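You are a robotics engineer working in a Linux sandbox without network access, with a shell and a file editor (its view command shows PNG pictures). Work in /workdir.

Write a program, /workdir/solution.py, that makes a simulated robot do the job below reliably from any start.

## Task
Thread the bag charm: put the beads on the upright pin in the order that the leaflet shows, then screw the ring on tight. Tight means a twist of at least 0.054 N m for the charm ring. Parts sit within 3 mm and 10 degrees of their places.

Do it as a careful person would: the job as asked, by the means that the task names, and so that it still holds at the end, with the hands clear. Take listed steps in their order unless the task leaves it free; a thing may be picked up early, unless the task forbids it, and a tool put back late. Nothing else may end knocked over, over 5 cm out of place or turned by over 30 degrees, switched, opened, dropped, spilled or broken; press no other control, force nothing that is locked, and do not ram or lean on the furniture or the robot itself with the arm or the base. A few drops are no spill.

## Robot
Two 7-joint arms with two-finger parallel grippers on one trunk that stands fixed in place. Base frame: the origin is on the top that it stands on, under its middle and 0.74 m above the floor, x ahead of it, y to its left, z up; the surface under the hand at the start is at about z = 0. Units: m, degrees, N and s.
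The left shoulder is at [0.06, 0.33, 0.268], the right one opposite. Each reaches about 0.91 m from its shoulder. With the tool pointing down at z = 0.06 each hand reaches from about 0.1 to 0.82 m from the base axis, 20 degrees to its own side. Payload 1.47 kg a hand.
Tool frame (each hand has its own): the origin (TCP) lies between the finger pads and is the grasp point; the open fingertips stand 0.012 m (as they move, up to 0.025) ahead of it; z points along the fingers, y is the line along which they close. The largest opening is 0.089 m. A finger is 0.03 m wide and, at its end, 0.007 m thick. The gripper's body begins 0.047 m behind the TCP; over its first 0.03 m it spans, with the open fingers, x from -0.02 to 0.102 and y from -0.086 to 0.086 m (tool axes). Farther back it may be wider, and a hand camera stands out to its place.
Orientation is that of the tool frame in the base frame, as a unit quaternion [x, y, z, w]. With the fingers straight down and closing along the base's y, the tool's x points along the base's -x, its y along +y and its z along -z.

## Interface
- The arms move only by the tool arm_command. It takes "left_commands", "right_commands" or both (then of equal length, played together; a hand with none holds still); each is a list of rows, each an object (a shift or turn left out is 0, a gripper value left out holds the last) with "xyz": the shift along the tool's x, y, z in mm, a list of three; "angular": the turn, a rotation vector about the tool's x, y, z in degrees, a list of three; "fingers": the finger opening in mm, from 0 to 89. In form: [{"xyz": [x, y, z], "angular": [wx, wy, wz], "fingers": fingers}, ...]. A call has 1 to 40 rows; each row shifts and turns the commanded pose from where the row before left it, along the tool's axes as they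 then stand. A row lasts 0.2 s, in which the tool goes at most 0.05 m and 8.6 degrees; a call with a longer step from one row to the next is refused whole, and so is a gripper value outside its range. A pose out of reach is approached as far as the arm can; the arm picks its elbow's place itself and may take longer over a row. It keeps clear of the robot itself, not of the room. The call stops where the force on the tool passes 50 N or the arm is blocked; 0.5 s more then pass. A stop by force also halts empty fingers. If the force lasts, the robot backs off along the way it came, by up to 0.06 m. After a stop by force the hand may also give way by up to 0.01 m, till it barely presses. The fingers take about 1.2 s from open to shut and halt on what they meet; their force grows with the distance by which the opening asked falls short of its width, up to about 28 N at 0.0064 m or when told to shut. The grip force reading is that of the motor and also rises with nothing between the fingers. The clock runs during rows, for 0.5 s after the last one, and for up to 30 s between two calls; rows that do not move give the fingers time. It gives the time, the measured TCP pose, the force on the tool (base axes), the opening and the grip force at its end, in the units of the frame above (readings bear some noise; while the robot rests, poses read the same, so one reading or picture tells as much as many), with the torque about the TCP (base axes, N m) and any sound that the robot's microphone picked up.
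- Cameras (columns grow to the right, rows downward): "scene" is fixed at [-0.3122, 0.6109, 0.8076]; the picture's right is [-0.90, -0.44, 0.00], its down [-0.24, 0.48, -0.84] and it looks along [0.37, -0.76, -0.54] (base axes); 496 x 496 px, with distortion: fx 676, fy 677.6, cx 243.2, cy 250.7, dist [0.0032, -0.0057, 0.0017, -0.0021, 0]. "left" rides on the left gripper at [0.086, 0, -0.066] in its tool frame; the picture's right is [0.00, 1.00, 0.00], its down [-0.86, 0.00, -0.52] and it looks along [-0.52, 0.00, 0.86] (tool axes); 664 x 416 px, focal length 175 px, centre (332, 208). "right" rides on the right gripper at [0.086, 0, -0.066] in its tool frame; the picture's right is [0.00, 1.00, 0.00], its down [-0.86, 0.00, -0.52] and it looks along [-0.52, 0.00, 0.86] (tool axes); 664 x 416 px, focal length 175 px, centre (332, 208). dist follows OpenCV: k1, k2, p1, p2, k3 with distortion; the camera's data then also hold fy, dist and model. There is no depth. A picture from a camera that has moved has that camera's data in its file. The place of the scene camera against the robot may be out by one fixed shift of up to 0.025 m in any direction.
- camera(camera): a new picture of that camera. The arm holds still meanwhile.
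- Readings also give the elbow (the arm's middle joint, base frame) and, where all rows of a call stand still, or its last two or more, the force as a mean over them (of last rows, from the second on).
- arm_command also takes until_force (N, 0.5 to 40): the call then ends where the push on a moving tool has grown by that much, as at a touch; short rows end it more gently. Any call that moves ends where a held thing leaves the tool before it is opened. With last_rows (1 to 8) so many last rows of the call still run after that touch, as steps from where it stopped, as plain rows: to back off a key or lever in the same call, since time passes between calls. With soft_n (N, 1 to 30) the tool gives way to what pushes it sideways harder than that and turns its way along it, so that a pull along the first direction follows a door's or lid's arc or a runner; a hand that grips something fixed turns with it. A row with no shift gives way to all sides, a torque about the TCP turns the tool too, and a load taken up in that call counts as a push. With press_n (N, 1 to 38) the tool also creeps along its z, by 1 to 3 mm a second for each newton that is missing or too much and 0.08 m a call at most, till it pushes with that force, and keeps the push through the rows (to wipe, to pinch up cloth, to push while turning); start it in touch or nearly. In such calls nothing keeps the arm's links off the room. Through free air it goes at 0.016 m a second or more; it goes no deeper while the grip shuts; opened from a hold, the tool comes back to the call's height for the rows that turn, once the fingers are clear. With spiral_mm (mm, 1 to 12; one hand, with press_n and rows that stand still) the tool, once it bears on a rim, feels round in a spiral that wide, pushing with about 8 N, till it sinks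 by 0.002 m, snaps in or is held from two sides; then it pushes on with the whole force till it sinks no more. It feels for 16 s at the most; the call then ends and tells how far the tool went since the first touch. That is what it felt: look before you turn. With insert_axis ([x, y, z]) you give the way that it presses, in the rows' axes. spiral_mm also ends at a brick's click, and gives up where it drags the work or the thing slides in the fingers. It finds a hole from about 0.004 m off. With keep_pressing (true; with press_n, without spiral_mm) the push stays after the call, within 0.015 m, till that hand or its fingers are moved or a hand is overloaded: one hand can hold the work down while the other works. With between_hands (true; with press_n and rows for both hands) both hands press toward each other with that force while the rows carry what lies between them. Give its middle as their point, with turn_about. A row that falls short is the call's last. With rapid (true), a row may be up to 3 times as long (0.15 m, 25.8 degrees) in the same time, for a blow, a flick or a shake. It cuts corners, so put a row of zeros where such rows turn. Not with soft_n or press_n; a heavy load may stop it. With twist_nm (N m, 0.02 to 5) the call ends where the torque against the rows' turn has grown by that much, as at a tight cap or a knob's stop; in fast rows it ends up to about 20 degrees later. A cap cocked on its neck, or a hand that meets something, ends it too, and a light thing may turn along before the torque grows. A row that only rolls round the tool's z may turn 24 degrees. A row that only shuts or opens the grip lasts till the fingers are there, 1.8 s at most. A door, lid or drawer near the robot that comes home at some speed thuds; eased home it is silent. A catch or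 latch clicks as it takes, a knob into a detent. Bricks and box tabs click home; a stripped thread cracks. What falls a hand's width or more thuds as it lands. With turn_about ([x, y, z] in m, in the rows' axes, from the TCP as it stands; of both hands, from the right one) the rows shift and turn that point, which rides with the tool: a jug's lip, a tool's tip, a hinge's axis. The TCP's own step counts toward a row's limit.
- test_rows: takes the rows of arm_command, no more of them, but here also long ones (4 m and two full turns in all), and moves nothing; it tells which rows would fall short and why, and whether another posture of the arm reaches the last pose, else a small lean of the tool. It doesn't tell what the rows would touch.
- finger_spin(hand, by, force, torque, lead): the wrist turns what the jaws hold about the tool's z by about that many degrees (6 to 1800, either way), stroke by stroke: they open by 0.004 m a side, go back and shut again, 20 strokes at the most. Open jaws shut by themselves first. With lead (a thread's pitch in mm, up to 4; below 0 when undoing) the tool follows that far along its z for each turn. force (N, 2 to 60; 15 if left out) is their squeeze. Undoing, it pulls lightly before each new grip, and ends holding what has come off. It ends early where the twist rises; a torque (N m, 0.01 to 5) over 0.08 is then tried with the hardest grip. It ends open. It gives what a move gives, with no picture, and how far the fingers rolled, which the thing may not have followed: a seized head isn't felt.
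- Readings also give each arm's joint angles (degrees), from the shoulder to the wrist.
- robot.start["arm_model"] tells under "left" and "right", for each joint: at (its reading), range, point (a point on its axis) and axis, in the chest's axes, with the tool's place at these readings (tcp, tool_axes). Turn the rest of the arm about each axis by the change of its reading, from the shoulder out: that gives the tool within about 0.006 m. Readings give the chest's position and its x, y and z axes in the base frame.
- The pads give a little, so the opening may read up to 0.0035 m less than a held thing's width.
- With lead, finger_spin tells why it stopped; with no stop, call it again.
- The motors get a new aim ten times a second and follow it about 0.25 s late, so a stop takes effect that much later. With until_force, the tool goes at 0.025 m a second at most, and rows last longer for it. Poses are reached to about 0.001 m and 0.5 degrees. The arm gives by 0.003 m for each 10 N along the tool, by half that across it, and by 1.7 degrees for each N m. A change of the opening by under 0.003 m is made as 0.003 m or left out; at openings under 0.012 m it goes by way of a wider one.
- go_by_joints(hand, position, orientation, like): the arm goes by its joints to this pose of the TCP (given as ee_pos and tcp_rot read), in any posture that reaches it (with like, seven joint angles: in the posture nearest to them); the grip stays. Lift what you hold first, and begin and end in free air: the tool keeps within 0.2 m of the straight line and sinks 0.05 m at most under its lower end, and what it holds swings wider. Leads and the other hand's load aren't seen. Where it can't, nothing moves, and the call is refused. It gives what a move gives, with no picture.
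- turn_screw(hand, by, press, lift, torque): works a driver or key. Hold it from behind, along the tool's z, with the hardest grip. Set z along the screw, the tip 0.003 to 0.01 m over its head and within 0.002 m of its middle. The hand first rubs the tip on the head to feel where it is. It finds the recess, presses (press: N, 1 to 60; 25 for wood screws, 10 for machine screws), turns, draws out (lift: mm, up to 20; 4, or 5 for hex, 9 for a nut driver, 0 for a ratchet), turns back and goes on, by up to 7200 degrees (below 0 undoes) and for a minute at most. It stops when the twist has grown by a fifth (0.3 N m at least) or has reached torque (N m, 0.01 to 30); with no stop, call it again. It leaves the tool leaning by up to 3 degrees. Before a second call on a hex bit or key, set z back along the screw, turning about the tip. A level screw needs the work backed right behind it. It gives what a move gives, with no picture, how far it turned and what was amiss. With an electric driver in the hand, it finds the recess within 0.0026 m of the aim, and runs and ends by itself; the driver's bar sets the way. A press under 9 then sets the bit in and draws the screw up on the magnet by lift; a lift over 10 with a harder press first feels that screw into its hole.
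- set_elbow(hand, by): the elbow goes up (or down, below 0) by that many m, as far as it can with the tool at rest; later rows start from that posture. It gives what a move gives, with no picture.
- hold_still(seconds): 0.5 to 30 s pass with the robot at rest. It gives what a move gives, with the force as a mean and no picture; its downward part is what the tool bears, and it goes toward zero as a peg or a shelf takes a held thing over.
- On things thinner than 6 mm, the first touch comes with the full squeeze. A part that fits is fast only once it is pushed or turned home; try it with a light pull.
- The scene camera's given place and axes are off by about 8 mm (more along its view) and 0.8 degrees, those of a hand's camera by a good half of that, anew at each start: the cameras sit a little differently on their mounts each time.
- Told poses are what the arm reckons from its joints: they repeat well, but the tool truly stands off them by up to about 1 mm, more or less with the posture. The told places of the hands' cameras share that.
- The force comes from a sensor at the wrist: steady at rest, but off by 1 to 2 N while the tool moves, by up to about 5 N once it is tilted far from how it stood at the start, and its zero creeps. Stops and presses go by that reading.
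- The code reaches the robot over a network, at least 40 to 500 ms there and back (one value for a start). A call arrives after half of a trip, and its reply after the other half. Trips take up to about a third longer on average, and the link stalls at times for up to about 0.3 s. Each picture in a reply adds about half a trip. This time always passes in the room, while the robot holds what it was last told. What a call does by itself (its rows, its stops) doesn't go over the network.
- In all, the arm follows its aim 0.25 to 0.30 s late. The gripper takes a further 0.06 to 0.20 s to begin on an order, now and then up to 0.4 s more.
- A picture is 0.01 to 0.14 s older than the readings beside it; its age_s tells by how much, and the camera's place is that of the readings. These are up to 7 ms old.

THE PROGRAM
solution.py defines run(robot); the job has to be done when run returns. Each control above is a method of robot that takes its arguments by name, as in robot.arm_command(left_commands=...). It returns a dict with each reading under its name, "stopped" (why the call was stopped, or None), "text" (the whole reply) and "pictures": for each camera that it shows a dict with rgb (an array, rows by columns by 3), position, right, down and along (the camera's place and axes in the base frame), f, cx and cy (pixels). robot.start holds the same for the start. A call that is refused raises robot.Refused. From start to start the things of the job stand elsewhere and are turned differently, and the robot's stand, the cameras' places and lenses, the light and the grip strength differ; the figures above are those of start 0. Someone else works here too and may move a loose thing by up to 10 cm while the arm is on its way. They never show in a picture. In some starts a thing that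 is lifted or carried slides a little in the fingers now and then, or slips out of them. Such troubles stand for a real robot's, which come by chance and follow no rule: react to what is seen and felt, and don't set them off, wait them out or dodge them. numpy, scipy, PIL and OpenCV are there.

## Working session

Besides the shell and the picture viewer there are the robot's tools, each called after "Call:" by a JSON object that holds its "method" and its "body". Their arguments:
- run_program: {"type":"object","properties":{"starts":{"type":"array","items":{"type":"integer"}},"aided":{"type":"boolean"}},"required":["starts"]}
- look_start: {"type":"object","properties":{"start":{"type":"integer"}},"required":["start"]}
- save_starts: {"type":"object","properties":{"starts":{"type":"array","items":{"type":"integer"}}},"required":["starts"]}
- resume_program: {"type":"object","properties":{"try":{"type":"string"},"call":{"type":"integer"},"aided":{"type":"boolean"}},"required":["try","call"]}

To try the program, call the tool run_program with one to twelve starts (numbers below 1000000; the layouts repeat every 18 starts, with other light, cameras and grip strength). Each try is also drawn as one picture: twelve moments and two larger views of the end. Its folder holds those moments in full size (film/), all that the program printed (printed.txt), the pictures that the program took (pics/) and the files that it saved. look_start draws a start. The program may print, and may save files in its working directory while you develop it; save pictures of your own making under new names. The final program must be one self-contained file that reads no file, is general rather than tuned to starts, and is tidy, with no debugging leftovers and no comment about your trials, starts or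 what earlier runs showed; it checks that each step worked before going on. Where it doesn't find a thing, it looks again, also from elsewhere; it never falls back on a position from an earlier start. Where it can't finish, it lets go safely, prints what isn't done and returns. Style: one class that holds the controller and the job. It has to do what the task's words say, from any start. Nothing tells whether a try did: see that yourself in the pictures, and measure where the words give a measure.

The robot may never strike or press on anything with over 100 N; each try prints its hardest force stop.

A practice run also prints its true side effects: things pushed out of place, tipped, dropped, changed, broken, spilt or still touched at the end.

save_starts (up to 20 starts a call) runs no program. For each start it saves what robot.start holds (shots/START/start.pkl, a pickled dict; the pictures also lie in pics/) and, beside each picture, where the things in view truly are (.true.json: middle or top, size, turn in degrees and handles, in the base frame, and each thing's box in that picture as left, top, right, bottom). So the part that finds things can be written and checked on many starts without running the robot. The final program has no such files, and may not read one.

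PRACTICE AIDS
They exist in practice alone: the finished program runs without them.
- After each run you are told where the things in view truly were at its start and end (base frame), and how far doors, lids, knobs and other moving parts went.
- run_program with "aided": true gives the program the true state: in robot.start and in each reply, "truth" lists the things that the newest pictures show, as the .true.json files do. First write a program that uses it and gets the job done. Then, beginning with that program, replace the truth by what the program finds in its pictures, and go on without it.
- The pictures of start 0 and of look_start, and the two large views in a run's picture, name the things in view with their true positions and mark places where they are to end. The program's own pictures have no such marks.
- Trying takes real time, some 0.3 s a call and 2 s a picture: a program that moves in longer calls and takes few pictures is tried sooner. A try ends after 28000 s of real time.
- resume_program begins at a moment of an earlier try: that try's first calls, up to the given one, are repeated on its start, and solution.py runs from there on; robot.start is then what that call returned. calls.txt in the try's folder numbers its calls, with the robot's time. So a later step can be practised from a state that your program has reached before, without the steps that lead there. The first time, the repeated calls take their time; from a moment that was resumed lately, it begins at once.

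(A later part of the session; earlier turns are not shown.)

```bash
cd /workdir && export OMP_NUM_THREADS=1 OPENBLAS_NUM_THREADS=1 && python dev/jumps.py 038; python dev/pushes.py runs/038_start44 runs/038_start9 2>&1 | head -80; cat dev/pushes.py dev/jumps.py
```

```text
038_start44 137 d0.151 [-0.039  -0.2208  0.2029] [-146   24  -62  149    7   76 -112] [-145  -28  -62  142  -18  111  -78]  
038_start9 97 d0.070 [-0.0055 -0.2492  0.0204] [-121   17  -98  155    4   77 -110] [-145   20  -66  160   12   64 -109]  
Traceback (most recent call last):
  File "/workdir/dev/pushes.py", line 3, in <module>
    T=open('runs/%s/trace.txt'%r).read().split('PUSH\n')[1:]
      ~~~~^^^^^^^^^^^^^^^^^^^^^^^
FileNotFoundError: [Errno 2] No such file or directory: 'runs/runs/038_start44/trace.txt'
import re,sys
for r in sys.argv[1:]:
    T=open('runs/%s/trace.txt'%r).read().split('PUSH\n')[1:]
    for az,t in zip((105,60,90,120,75,135,-120,-105,50,100,112),T):
        L=t.split('\n'); print(az,[l[:30] for l in L if l.startswith('GO')],'pushed' if "force': 5" in t else '', len(L))
        for m in L:
            if ('[\'' in m or '["' in m or 'REFUSED' in m) and not ("force': 3" in m and 'changed by' in m): print(re.sub(r"'until_force': |the force on the tool|; the commanded.*|Tz \S+|approached as far as the arm can","",m)[:235])
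import re,glob,sys,numpy as np
for f in sorted(sum([glob.glob('runs/%s*/trace.txt'%a) for a in sys.argv[1:]],[])):
    last={}; n=0; small=0
    for i,l in enumerate(open(f)):
        m=re.match(r'  (arm|go_) ([lr]) n(\d+).*? t\d+ \[(.*?)\] F.*? w [\d.-]+ \[(.*?)\](.*)',l)
        if not m: continue
        p=np.array(eval(m[4])); q=np.array(m[5].split(),float); h=m[2]
        if h in last and m[1]=='arm':
            d=np.linalg.norm(p-last[h][0]); dq=abs(q-last[h][1])[:4].max()
            if abs(q[5])<8: small+=1
            if dq>14+d*250 and 'twist' not in l and not(abs(q-last[h][1])[4:].max()>40 and p[2]>0.15): print(f[5:-10],i+1,'d%.3f'%d,p,last[h][1].astype(int),q.astype(int),m[6][:90])
        last[h]=p,q
    if small: print(f,'small j6',small)
```

```bash
cd /workdir && sed -n 245,348p src/d_job.py
```

```text
        Only a hard case is tried at every lean, and at last from aside and with leeway to brush things.
        """
        utmost = min(17 + 7 * part["stuck"], 45)
        for leans, step, asides, leeway, limit in (([LEAN], 5, [0], 0, DETOUR), (LEANS, 10, [0], 0, 17),
                                                   (LEANS, 10, [0, -0.01, 0.01, -0.02, 0.02], 0.008, utmost)):
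            part["leeway"] = leeway
            routes = [self.pick_route(part, part["yaw"] + turn, lean, aside)
                      for lean in leans for turn in range(0, 360, step) for aside in asides]
            routes = [route for route in routes if route and route["cost"] < limit]
            route = self.go_to(self.threaders, routes, OPENING, part)
            if route:
                return route
        return None

    def reach_down(self, route):
        """Bring the fingers down a route till they touch the ground; True unless they met something sooner."""
        hover, (place, tool) = route["poses"][1:3]
        self.move(hover, (place - 0.03 * tool[:, 2], tool), until_force=6)
        if not self.now["stopped"]:
            self.move((place, tool), step=0.003, until_force=4)
        if np.linalg.norm(self.pose()[0] - place) > 0.004:
            return False
        self.feel_down(0.014)
        return True

    def stand_by(self, part, route):
        """From touching the ground, bring the fingers to the route's grip; True if they got there."""
        place, tool = route["poses"][2]
        corners = np.array([(x, 0, self.finger_reach(self.reading("grip_width"))) for x in (-0.015, 0.015)])
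        raised = min(self.where(corner)[2] for corner in corners) - part["at"][2]
        goal = place + (raised if abs(raised) < 0.002 else 0.0) * UP
        goal[2] = max(goal[2], self.pose()[0][2] + 0.0005)
        return self.settle(goal, tool, -tool[:, 2]) < 0.0015

    def back_out(self):
        """Take the hand up from the ground: off any peg, and out from under the pedestal if it is there."""
        place, tool = self.pose()
        if self.pedestal_gap((place + 0.03 * UP, tool), 0.013) < 0.013:
            nearest = min(self.pedestal_posts(FLANGE)[:, :2], key=lambda post: np.linalg.norm(post - place[:2]))
            outward = self.level(self.bearing(place[:2] - nearest))
            lift = 0.005 * UP + 0.001 * outward
            if self.pedestal_gap((place + lift, tool), self.reading("grip_width")) > 0.002:
                self.shift(lift, step=0.003)
            self.shift(0.003 * UP + 0.016 * outward, step=0.005)
        else:
            self.shift(0.03 * UP, step=0.005)
        self.shift(-0.04 * tool[:, 2], step=0.008)
        self.rise()

    def sliding_distance(self, points, part):
        """Distance to what is in the way of things that slide on the part's ground."""
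        pegs = [(x, y, 0.002, -1, z) for x, y, z in self.placed(PEGS, self.station)[0]]
        posts, _ = self.post_distance(points, np.vstack([pegs, self.robot_posts(), self.posts(part)]))
        boxes = [(BLOCK, BLOCK_TOP)] + [(mat, MAT_TOP) for mat in MATS]
        steps = [self.box_distance(points, box, top) for box, top in boxes if top > part["at"][2] + 0.003]
        return np.min([posts.min(-1), self.leaflet_distance(points, self.leaflet), *steps], 0)

    def push_route(self, part, heading, skew, lean, roll, length):
        """The way to push a part towards a heading with the side of the shut fingers, or None.

        The hand leans across that heading, give or take `skew`, so that the fingers reach under a pedestal's housing.
        """
        facing = heading + np.sign(lean) * skew
        ahead, face, across = self.level(np.array([heading, facing, facing + 90]))
        tool = self.stance(part["at"], facing + 90, lean)[1] @ Rotation.from_euler("z", roll, degrees=True).as_matrix()
        tip = part["at"] - 0.023 * face + 0.001 * np.sign(lean) * across + (TOE_LIFT + 0.007 * abs(tool[2, 1])) * UP
        places = tip - tool[:, 2] * self.finger_reach(0.0) + np.outer(np.linspace(-0.006, length, 7), ahead)
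        room = self.sliding_distance(part["at"] + 0.004 * UP + np.outer(np.linspace(0.01, length, 9), ahead), part)
        if (room.min() < 0.006 or room[-1] < 0.015
                or any(self.pedestal_gap((place, tool), 0.0) < BODY_MARGIN for place in places)):
            return None
        balls, hover = self.hand_balls(0.0), places[0] - 0.06 * tool[:, 2]
        centres, radii = places[:, None] + balls[:, :3] @ tool.T, balls[:, 3]
        body = self.post_distance(centres, self.pedestal_posts(HOUSING))[0].min(-1) - 1.6 * BODY_MARGIN * (radii > 0.01)
        gap = (np.minimum(self.sliding_distance(centres, part), body) - radii).min()
        poses = [(place, tool) for place in (hover + (TRAVEL_Z - 0.05) * UP, hover, places[0], places[-1])]
        cost = 3 * np.logaddexp(0, -gap / 0.0016) + 0.1 / room[-1] + skew / 8
        return {"poses": poses, "end": part["at"] + length * ahead, "cost": cost} if gap > -0.002 else None

    def push_free(self, part):
        """Push a part out of a corner, to where it has more room."""
        if not self.confirm(part, self.close_look(part["at"])):
            return
        routes = [self.push_route(part, *way) for way in itertools.product(
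            range(0, 360, 10), (0, 20, 40), (-56, -50, -42, 0, 42, 50, 56), (90, -90), (PUSH, 0.6 * PUSH))]
        part["leeway"] = 0.002
        route = self.go_to(HANDS, list(filter(None, routes)), 0.0, part)
        if route is None:
            return
        self.move(*route["poses"][1:], step=0.003, until_force=5)
        if not self.now["stopped"]:
            part.update(at=route["end"], range=1.0, sure=False, tried=[])
        self.back_out()
        self.note_loss()
        self.confirm(part, self.close_look(part["at"]))

    def pick(self, part):
        """Take the part and lift it; True if it is in the hand."""
        for _ in range(5):
            if part["tilt"] and not part["sure"]:
                self.note_parts(self.look_at(part["at"] + MAP_LIFT * UP, part["at"][2] + 0.025) or self.look())
        planned = self.go_over(part)
        if planned is None:
            part.update(failures=part["failures"] + 1, stuck=part["stuck"] + 1)
```

```bash
cd /workdir && python dev/pushes.py 038_start44 038_start9 2>&1 | head -80; sed -n 130,140p runs/038_start44/trace.txt | cut -c1-260; sed -n 92,102p runs/038_start9/trace.txt | cut -c1-260
```

```text
105 ["GO right {'cost': 9.587} 12.8s"] pushed 21
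60 ["GO right {'cost': 9.112} 5.1s"] pushed 17
  arm r n40 {5} t114 [0.0823, -0.2398, 0.0234] F [-0.2, -1.7, 2.3]  w 0.0 [ 38  -6  24 169  12  58 -89] ["stopped in row 29 (right hand):  changed by as much as was asked
90 ["GO right {'cost': 6.37} 4.8s"] pushed 17
120 ["GO right {'cost': 11.343} 15.3"] pushed 18
  arm r n40 {5} t206 [0.0167, -0.2361, 0.0206] F [0.2, 0.5, 2.3]  w 0.0 [-153   22  -56  159    5   64   69] ["stopped in row 28 (right hand):  changed by as much as was asked
75 ["GO right {'cost': 6.963} 11.4s"] pushed 19
135 ["GO right {'cost': 9.966} 11.2s"] pushed 18
  arm r n40 {5} t299 [0.001, -0.2462, 0.0209] F [-0.9, 0.6, 2.0]  w 0.0 [-146   25  -59  157   11   66 -113] ["stopped in row 28 (right hand):  changed by as much as was asked
-120 ["GO right {'cost': 3.369} 3.9s"] pushed 15
  arm r n40 {5} t336 [0.0331, -0.4176, 0.0209] F [-0.2, 1.4, -0.9]  w 0.0 [-97  12 -11 157   3  67 -92] ["stopped in row 33 (right hand):  changed by as much as was asked
-105 ["GO right {'cost': 4.79} 3.4s"] pushed 16
50 ["GO right {'cost': 15.198} 5.0s"] pushed 18
100 ["GO right {'cost': 7.766} 4.3s"] pushed 16
112 ["GO right {'cost': 9.477} 11.9s"] pushed 19
105 ["GO right {'cost': 10.047} 13.2"] pushed 19
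60 ["GO right {'cost': 9.062} 2.8s"] pushed 16
90 ["GO right {'cost': 7.015} 3.9s"] pushed 16
120 ["GO right {'cost': 8.186} 22.7s"] pushed 22
  REFUSED go_by_joints it found no way there; nothing moved
  arm r n11 {5} t200 [-0.0327, -0.26, 0.0206] F [-0.1, -0.4, 1.4]  w 0.0 [-145   21  -62  156   16   67 -108] ["stopped in row 11 (right hand):  changed by as much as was asked
75 ["GO right {'cost': 7.769} 7.0s"] pushed 19
135 ['GO right None 4.5s']  4
-120 ["GO right {'cost': 3.391} 8.2s"] pushed 17
  arm r n40 {5} t288 [0.0447, -0.4229, 0.0212] F [-0.4, -0.3, 0.0]  w 0.0 [-78  14 -26 156   9  68  85] ["stopped in row 27 (right hand):  changed by as much as was asked
-105 ["GO right {'cost': 5.1} 3.2s"] pushed 16
50 ["GO right {'cost': 15.136} 4.7s"] pushed 18
100 ["GO right {'cost': 8.315} 4.4s"] pushed 16
112 ["GO right {'cost': 7.353} 11.4s"] pushed 18
  arm r n1 0.0 t284 [-0.0416, -0.2316, 0.1929] F [-0.6, 0.3, 0.9] Tz -0.01 w 0.0 [-146  -25  -61  143  -16  108  -79] 
GO right {'cost': 9.966} 11.2s
  arm r n40 {'until_force': 5} t293 [-0.0405, -0.2319, 0.0724] F [-0.5, 0.3, 0.9] Tz -0.02 w 0.0 [-140   17  -68  150    3   79 -107] 
  arm r n40 {'until_force': 5} t299 [0.001, -0.2462, 0.0209] F [-0.9, 0.6, 2.0] Tz -0.05 w 0.0 [-146   25  -59  157   11   66 -113] ["stopped in row 28 (right hand): the force on the tool changed by as much as was asked; the commanded pose now lies on the row'
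  arm r n2  t300 [0.0003, -0.2456, 0.0256] F [-0.5, 0.4, 0.7] Tz -0.04 w 0.0 [-145   24  -60  157   10   68 -112] 
  arm r n4  t302 [-0.0088, -0.2327, 0.0286] F [-0.7, 0.4, 0.8] Tz -0.02 w 0.0 [-147   26  -60  154   10   69 -114] 
  arm r n6  t304 [-0.04, -0.2213, 0.0521] F [-0.6, 0.5, 0.6] Tz -0.04 w 0.0 [-146   24  -62  149    7   76 -112] 
  arm r n8  t307 [-0.039, -0.2208, 0.2029] F [-0.8, 0.5, 0.6] Tz -0.04 w 0.0 [-145  -28  -62  142  -18  111  -78] 
  arm r n1 26.0 t308 [-0.039, -0.2209, 0.2027] F [-0.8, 0.4, 0.6] Tz -0.03 w 0.026 [-145  -28  -62  142  -18  111  -78] 
  arm r n7  t311 [-0.0392, -0.2212, 0.2336] F [-0.4, 0.7, 0.8] Tz -0.07 w 0.026 [-147  -31  -58  139  -17  117  -76] 
  arm r n5  t313 [-0.0703, -0.21, 0.2558] F [-0.5, 0.4, 0.9] Tz -0.04 w 0.026 [-143  -24  -61  131  -14  119  -80] 
 plans right [(10.32, [-104, 40, -122, 148, 6, 102, -128], 2)]
  go_ r n0  t179 [-0.0126, -0.2154, 0.1999] F [0.3, -0.3, 0.4] Tz 0.02 w 0.026 [-102   38 -124  148    5  101 -126] 
  arm r n1 0.0 t180 [-0.0128, -0.2152, 0.2] F [0.5, -0.2, 0.4] Tz -0.01 w 0.0 [-102   38 -124  148    5  101 -126] 
GO right {'cost': 8.186} 22.7s
  arm r n40 {'until_force': 5} t189 [-0.0131, -0.2148, 0.0809] F [0.4, -0.6, 0.5] Tz 0.04 w 0.0 [-121   17  -98  155    4   77 -110] 
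  arm r n40 {'until_force': 5} t197 [-0.0055, -0.2492, 0.0204] F [0.0, -0.4, 1.5] Tz 0.02 w 0.0 [-145   20  -66  160   12   64 -109] 
  arm r n11 {'until_force': 5} t200 [-0.0327, -0.26, 0.0206] F [-0.1, -0.4, 1.4] Tz 0.02 w 0.0 [-145   21  -62  156   16   67 -108] ["stopped in row 11 (right hand): the force on the tool changed by as much as was asked; the commanded pose now lies on the row'
  arm r n2  t202 [-0.0332, -0.2594, 0.0252] F [0.2, -0.5, 0.5] Tz 0.04 w 0.0 [-144   19  -64  156   15   67 -107] 
  arm r n4  t203 [-0.0468, -0.2494, 0.0281] F [0.2, -0.4, 0.4] Tz 0.03 w 0.0 [-146   22  -62  153   15   70 -108] 
  arm r n6  t205 [-0.073, -0.2343, 0.0536] F [0.1, -0.3, 0.3] Tz 0.02 w 0.0 [-145   20  -65  148   12   76 -106] 
  arm r n8  t207 [-0.0729, -0.2342, 0.206] F [0.2, -0.2, 0.1] Tz 0.0 w 0.0 [-148  -28  -60  140  -12  106  -71] 
```

```bash
cd /workdir && cat src/[a-z]_*.py > solution.py && python -c "import solution" && awk 'length>120' solution.py | wc -l && grep -n "open(\|truth\|pickle\|imwrite\|Spy" solution.py; cp -r src /tmp/src_039; cp solution.py /tmp/final_039.py; cat src/a_head.py src/z_run.py
```

```text
0
"""Thread the bag charm: beads onto the pin in the leaflet's order, then screw the ring on.

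Parts are taken with the hand leaning by 45 degrees, between the lowest corners of the
fingertips (the "toe"). The hand's camera then looks straight down on what is held, and
the hand can follow a bead all the way down the pin. Lengths are in m, angles in degrees.
"""
import contextlib
import itertools

import cv2
import numpy as np
from scipy import ndimage, optimize
from scipy.spatial import cKDTree
from scipy.spatial.transform import Rotation

HANDS = ("left", "right")
OTHER = {"left": "right", "right": "left"}
UP = np.array([0.0, 0.0, 1.0])

# The hand.
LEAN = 45.0
TOE = np.array([-0.015, 0.0, 0.0245])
TOE_LIFT = 0.001
NARROW, OPENING, WIDEST = 0.021, 0.026, 0.088
LEANS = np.array([-20, -12, -6, 0, 10, 20, 32, LEAN, 53, 60, 66])
TRAVEL_Z, SURVEY_Z = 0.19, 0.32

# The arm as balls (link, x, y, z from the shoulder, radius) in its folded posture.
FOLDED = np.array([0, 0, 0, 180, 0, 0, 0.0])
ARM_BALLS = np.array([
    (1, -0.01, 0.09, 0.0, 0.052), (1, -0.01, 0.07, 0.06, 0.052), (1, -0.01, 0.03, 0.12, 0.052),
    (2, 0.0, 0.0, 0.18, 0.05), (2, 0.02, 0.0, 0.24, 0.05), (2, 0.052, 0.0, 0.293, 0.058),
    (3, 0.052, -0.06, 0.293, 0.05), (3, 0.09, -0.055, 0.24, 0.05), (3, 0.12, -0.02, 0.17, 0.05),
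    (4, 0.13, 0.0, 0.1, 0.045), (4, 0.13, 0.045, 0.03, 0.045), (4, 0.13, 0.05, -0.05, 0.045),
    (5, 0.13, -0.005, -0.05, 0.048), (5, 0.206, 0.0, -0.04, 0.046), (5, 0.206, 0.0, -0.1, 0.042)])
PEDESTAL_BALLS = 5

# An arm's pedestal as upright cylinders (ahead of the shoulder, radius, bottom, top).
FLANGE = [(0.0, 0.063, -1, 0.012)]
HOUSING = [(0.017, 0.06, 0.038, 0.1), (-0.023, 0.0635, 0.038, 0.1)]
COLUMN = [(0.0, 0.05, 0.1, 0.2), (0.0, 0.053, 0.2, 0.33)]

# The robot refuses to move nearer than this to its own body, the flanges apart.
BODY_MARGIN = 0.0115

# The parts: width and height.
SIZE = {"gold": (0.014, 0.008), "ring": (0.014, 0.033), "pink": (0.013, 0.013),
        "yellow": (0.013, 0.013), "teal": (0.016, 0.014), "white": (0.016, 0.014),
        "purple": (0.016, 0.014), "red": (0.016, 0.014), "black": (0.016, 0.014)}
HOLE = 0.0045
HUES = {"red": 357, "gold": 41, "yellow": 52, "teal": 186, "purple": 266, "pink": 335}
SQUARE = ("pink", "yellow")
ROUND = ("teal", "white", "purple", "red", "black")
LOOP_Z, LOOP_OPENING, LOOP_GRIP = 0.156, 0.034, np.array([0.0, 0.0, 0.0185])
LOOP_WIDTH, LOOP_WIRE = 0.0213, 0.0036
FIRST_TURN = 35.0
SNUG, TIGHT = 0.04, 0.1

# The station, about the pin: x along the mats, y towards the leaflet.
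MAT_TOP, BLOCK_TOP, COLLAR_TOP, PIN_TOP = 0.006, 0.03, 0.033, 0.14
BLOCK = (0.0, 0.0, 0.032, 0.023)
MATS = ((-0.125, -0.02, 0.045, 0.07), (0.125, -0.02, 0.045, 0.07))
PEGS = np.array([(x + dx, y + dy, MAT_TOP + 0.004) for x, y, _, _ in MATS
                 for dx in (-0.025, 0.025) for dy in (-0.05, 0.0, 0.05)])
BENCH = (-0.05, 0.1, 0.45, 0.35)
OTHER_LEAFLETS, BACK_LIMIT = np.array([(-0.96, 0.19, 0.0), (0.89, 0.19, 0.0)]), 0.44

# The leaflet's face, from the middle of its lower edge: its size and the lines between its panels.
LEAFLET_TOP, LEAFLET_WIDTH, LEAFLET_SLOPE = 0.265, 0.43, 60.0
COLUMNS = np.linspace(-0.202, 0.202, 5)
ROWS = np.linspace(0.2725, 0.012, 4)
BEAD_PANELS = range(1, 9)

# Parts are sought on a level this far over their feet; fine strips are sampled in these steps.
MAP_LIFT, STRIP_STEP = 0.007, 0.0002
GLARE = 200

# An upright bead's hole is sure to show within the first range, and a tilt can be told within the second.
CLOSE_RANGE, FAIR_RANGE = 0.22, 0.3

# What it adds to a route's cost if a part has to be set down elsewhere first.
DETOUR = 6.0

# A part that cannot be taken where it lies is pushed this far.
PUSH = 0.06


class CharmThreader:
    """The controller and the job."""

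    def __init__(self, robot):
        self.robot = robot
        self.now = dict(robot.start)
        self.random = np.random.default_rng(0)
        self.arm, self.mount = {}, {}
        for hand in HANDS:
            self.load_arm(hand)
            self.calibrate(hand)
        self.hand = HANDS[0]
        self.held = None
        self.threaders = HANDS
        self.refused = {hand: [] for hand in HANDS}
        self.station = None
        self.leaflet = None
        self.needed = []
        self.parts = []
        self.waiting = []
        self.lookouts = []
        self.lost_at = None
        self.unseen = []
        self.stack_top = COLLAR_TOP

    @property
    def pin(self):
        """The pin's tip, in the middle of its play."""
        return np.r_[self.station[:2], PIN_TOP]


def run(robot):
    job = CharmThreader(robot)
    try:
        job.work()
    except Exception as reason:
        job.give_up(reason)
```

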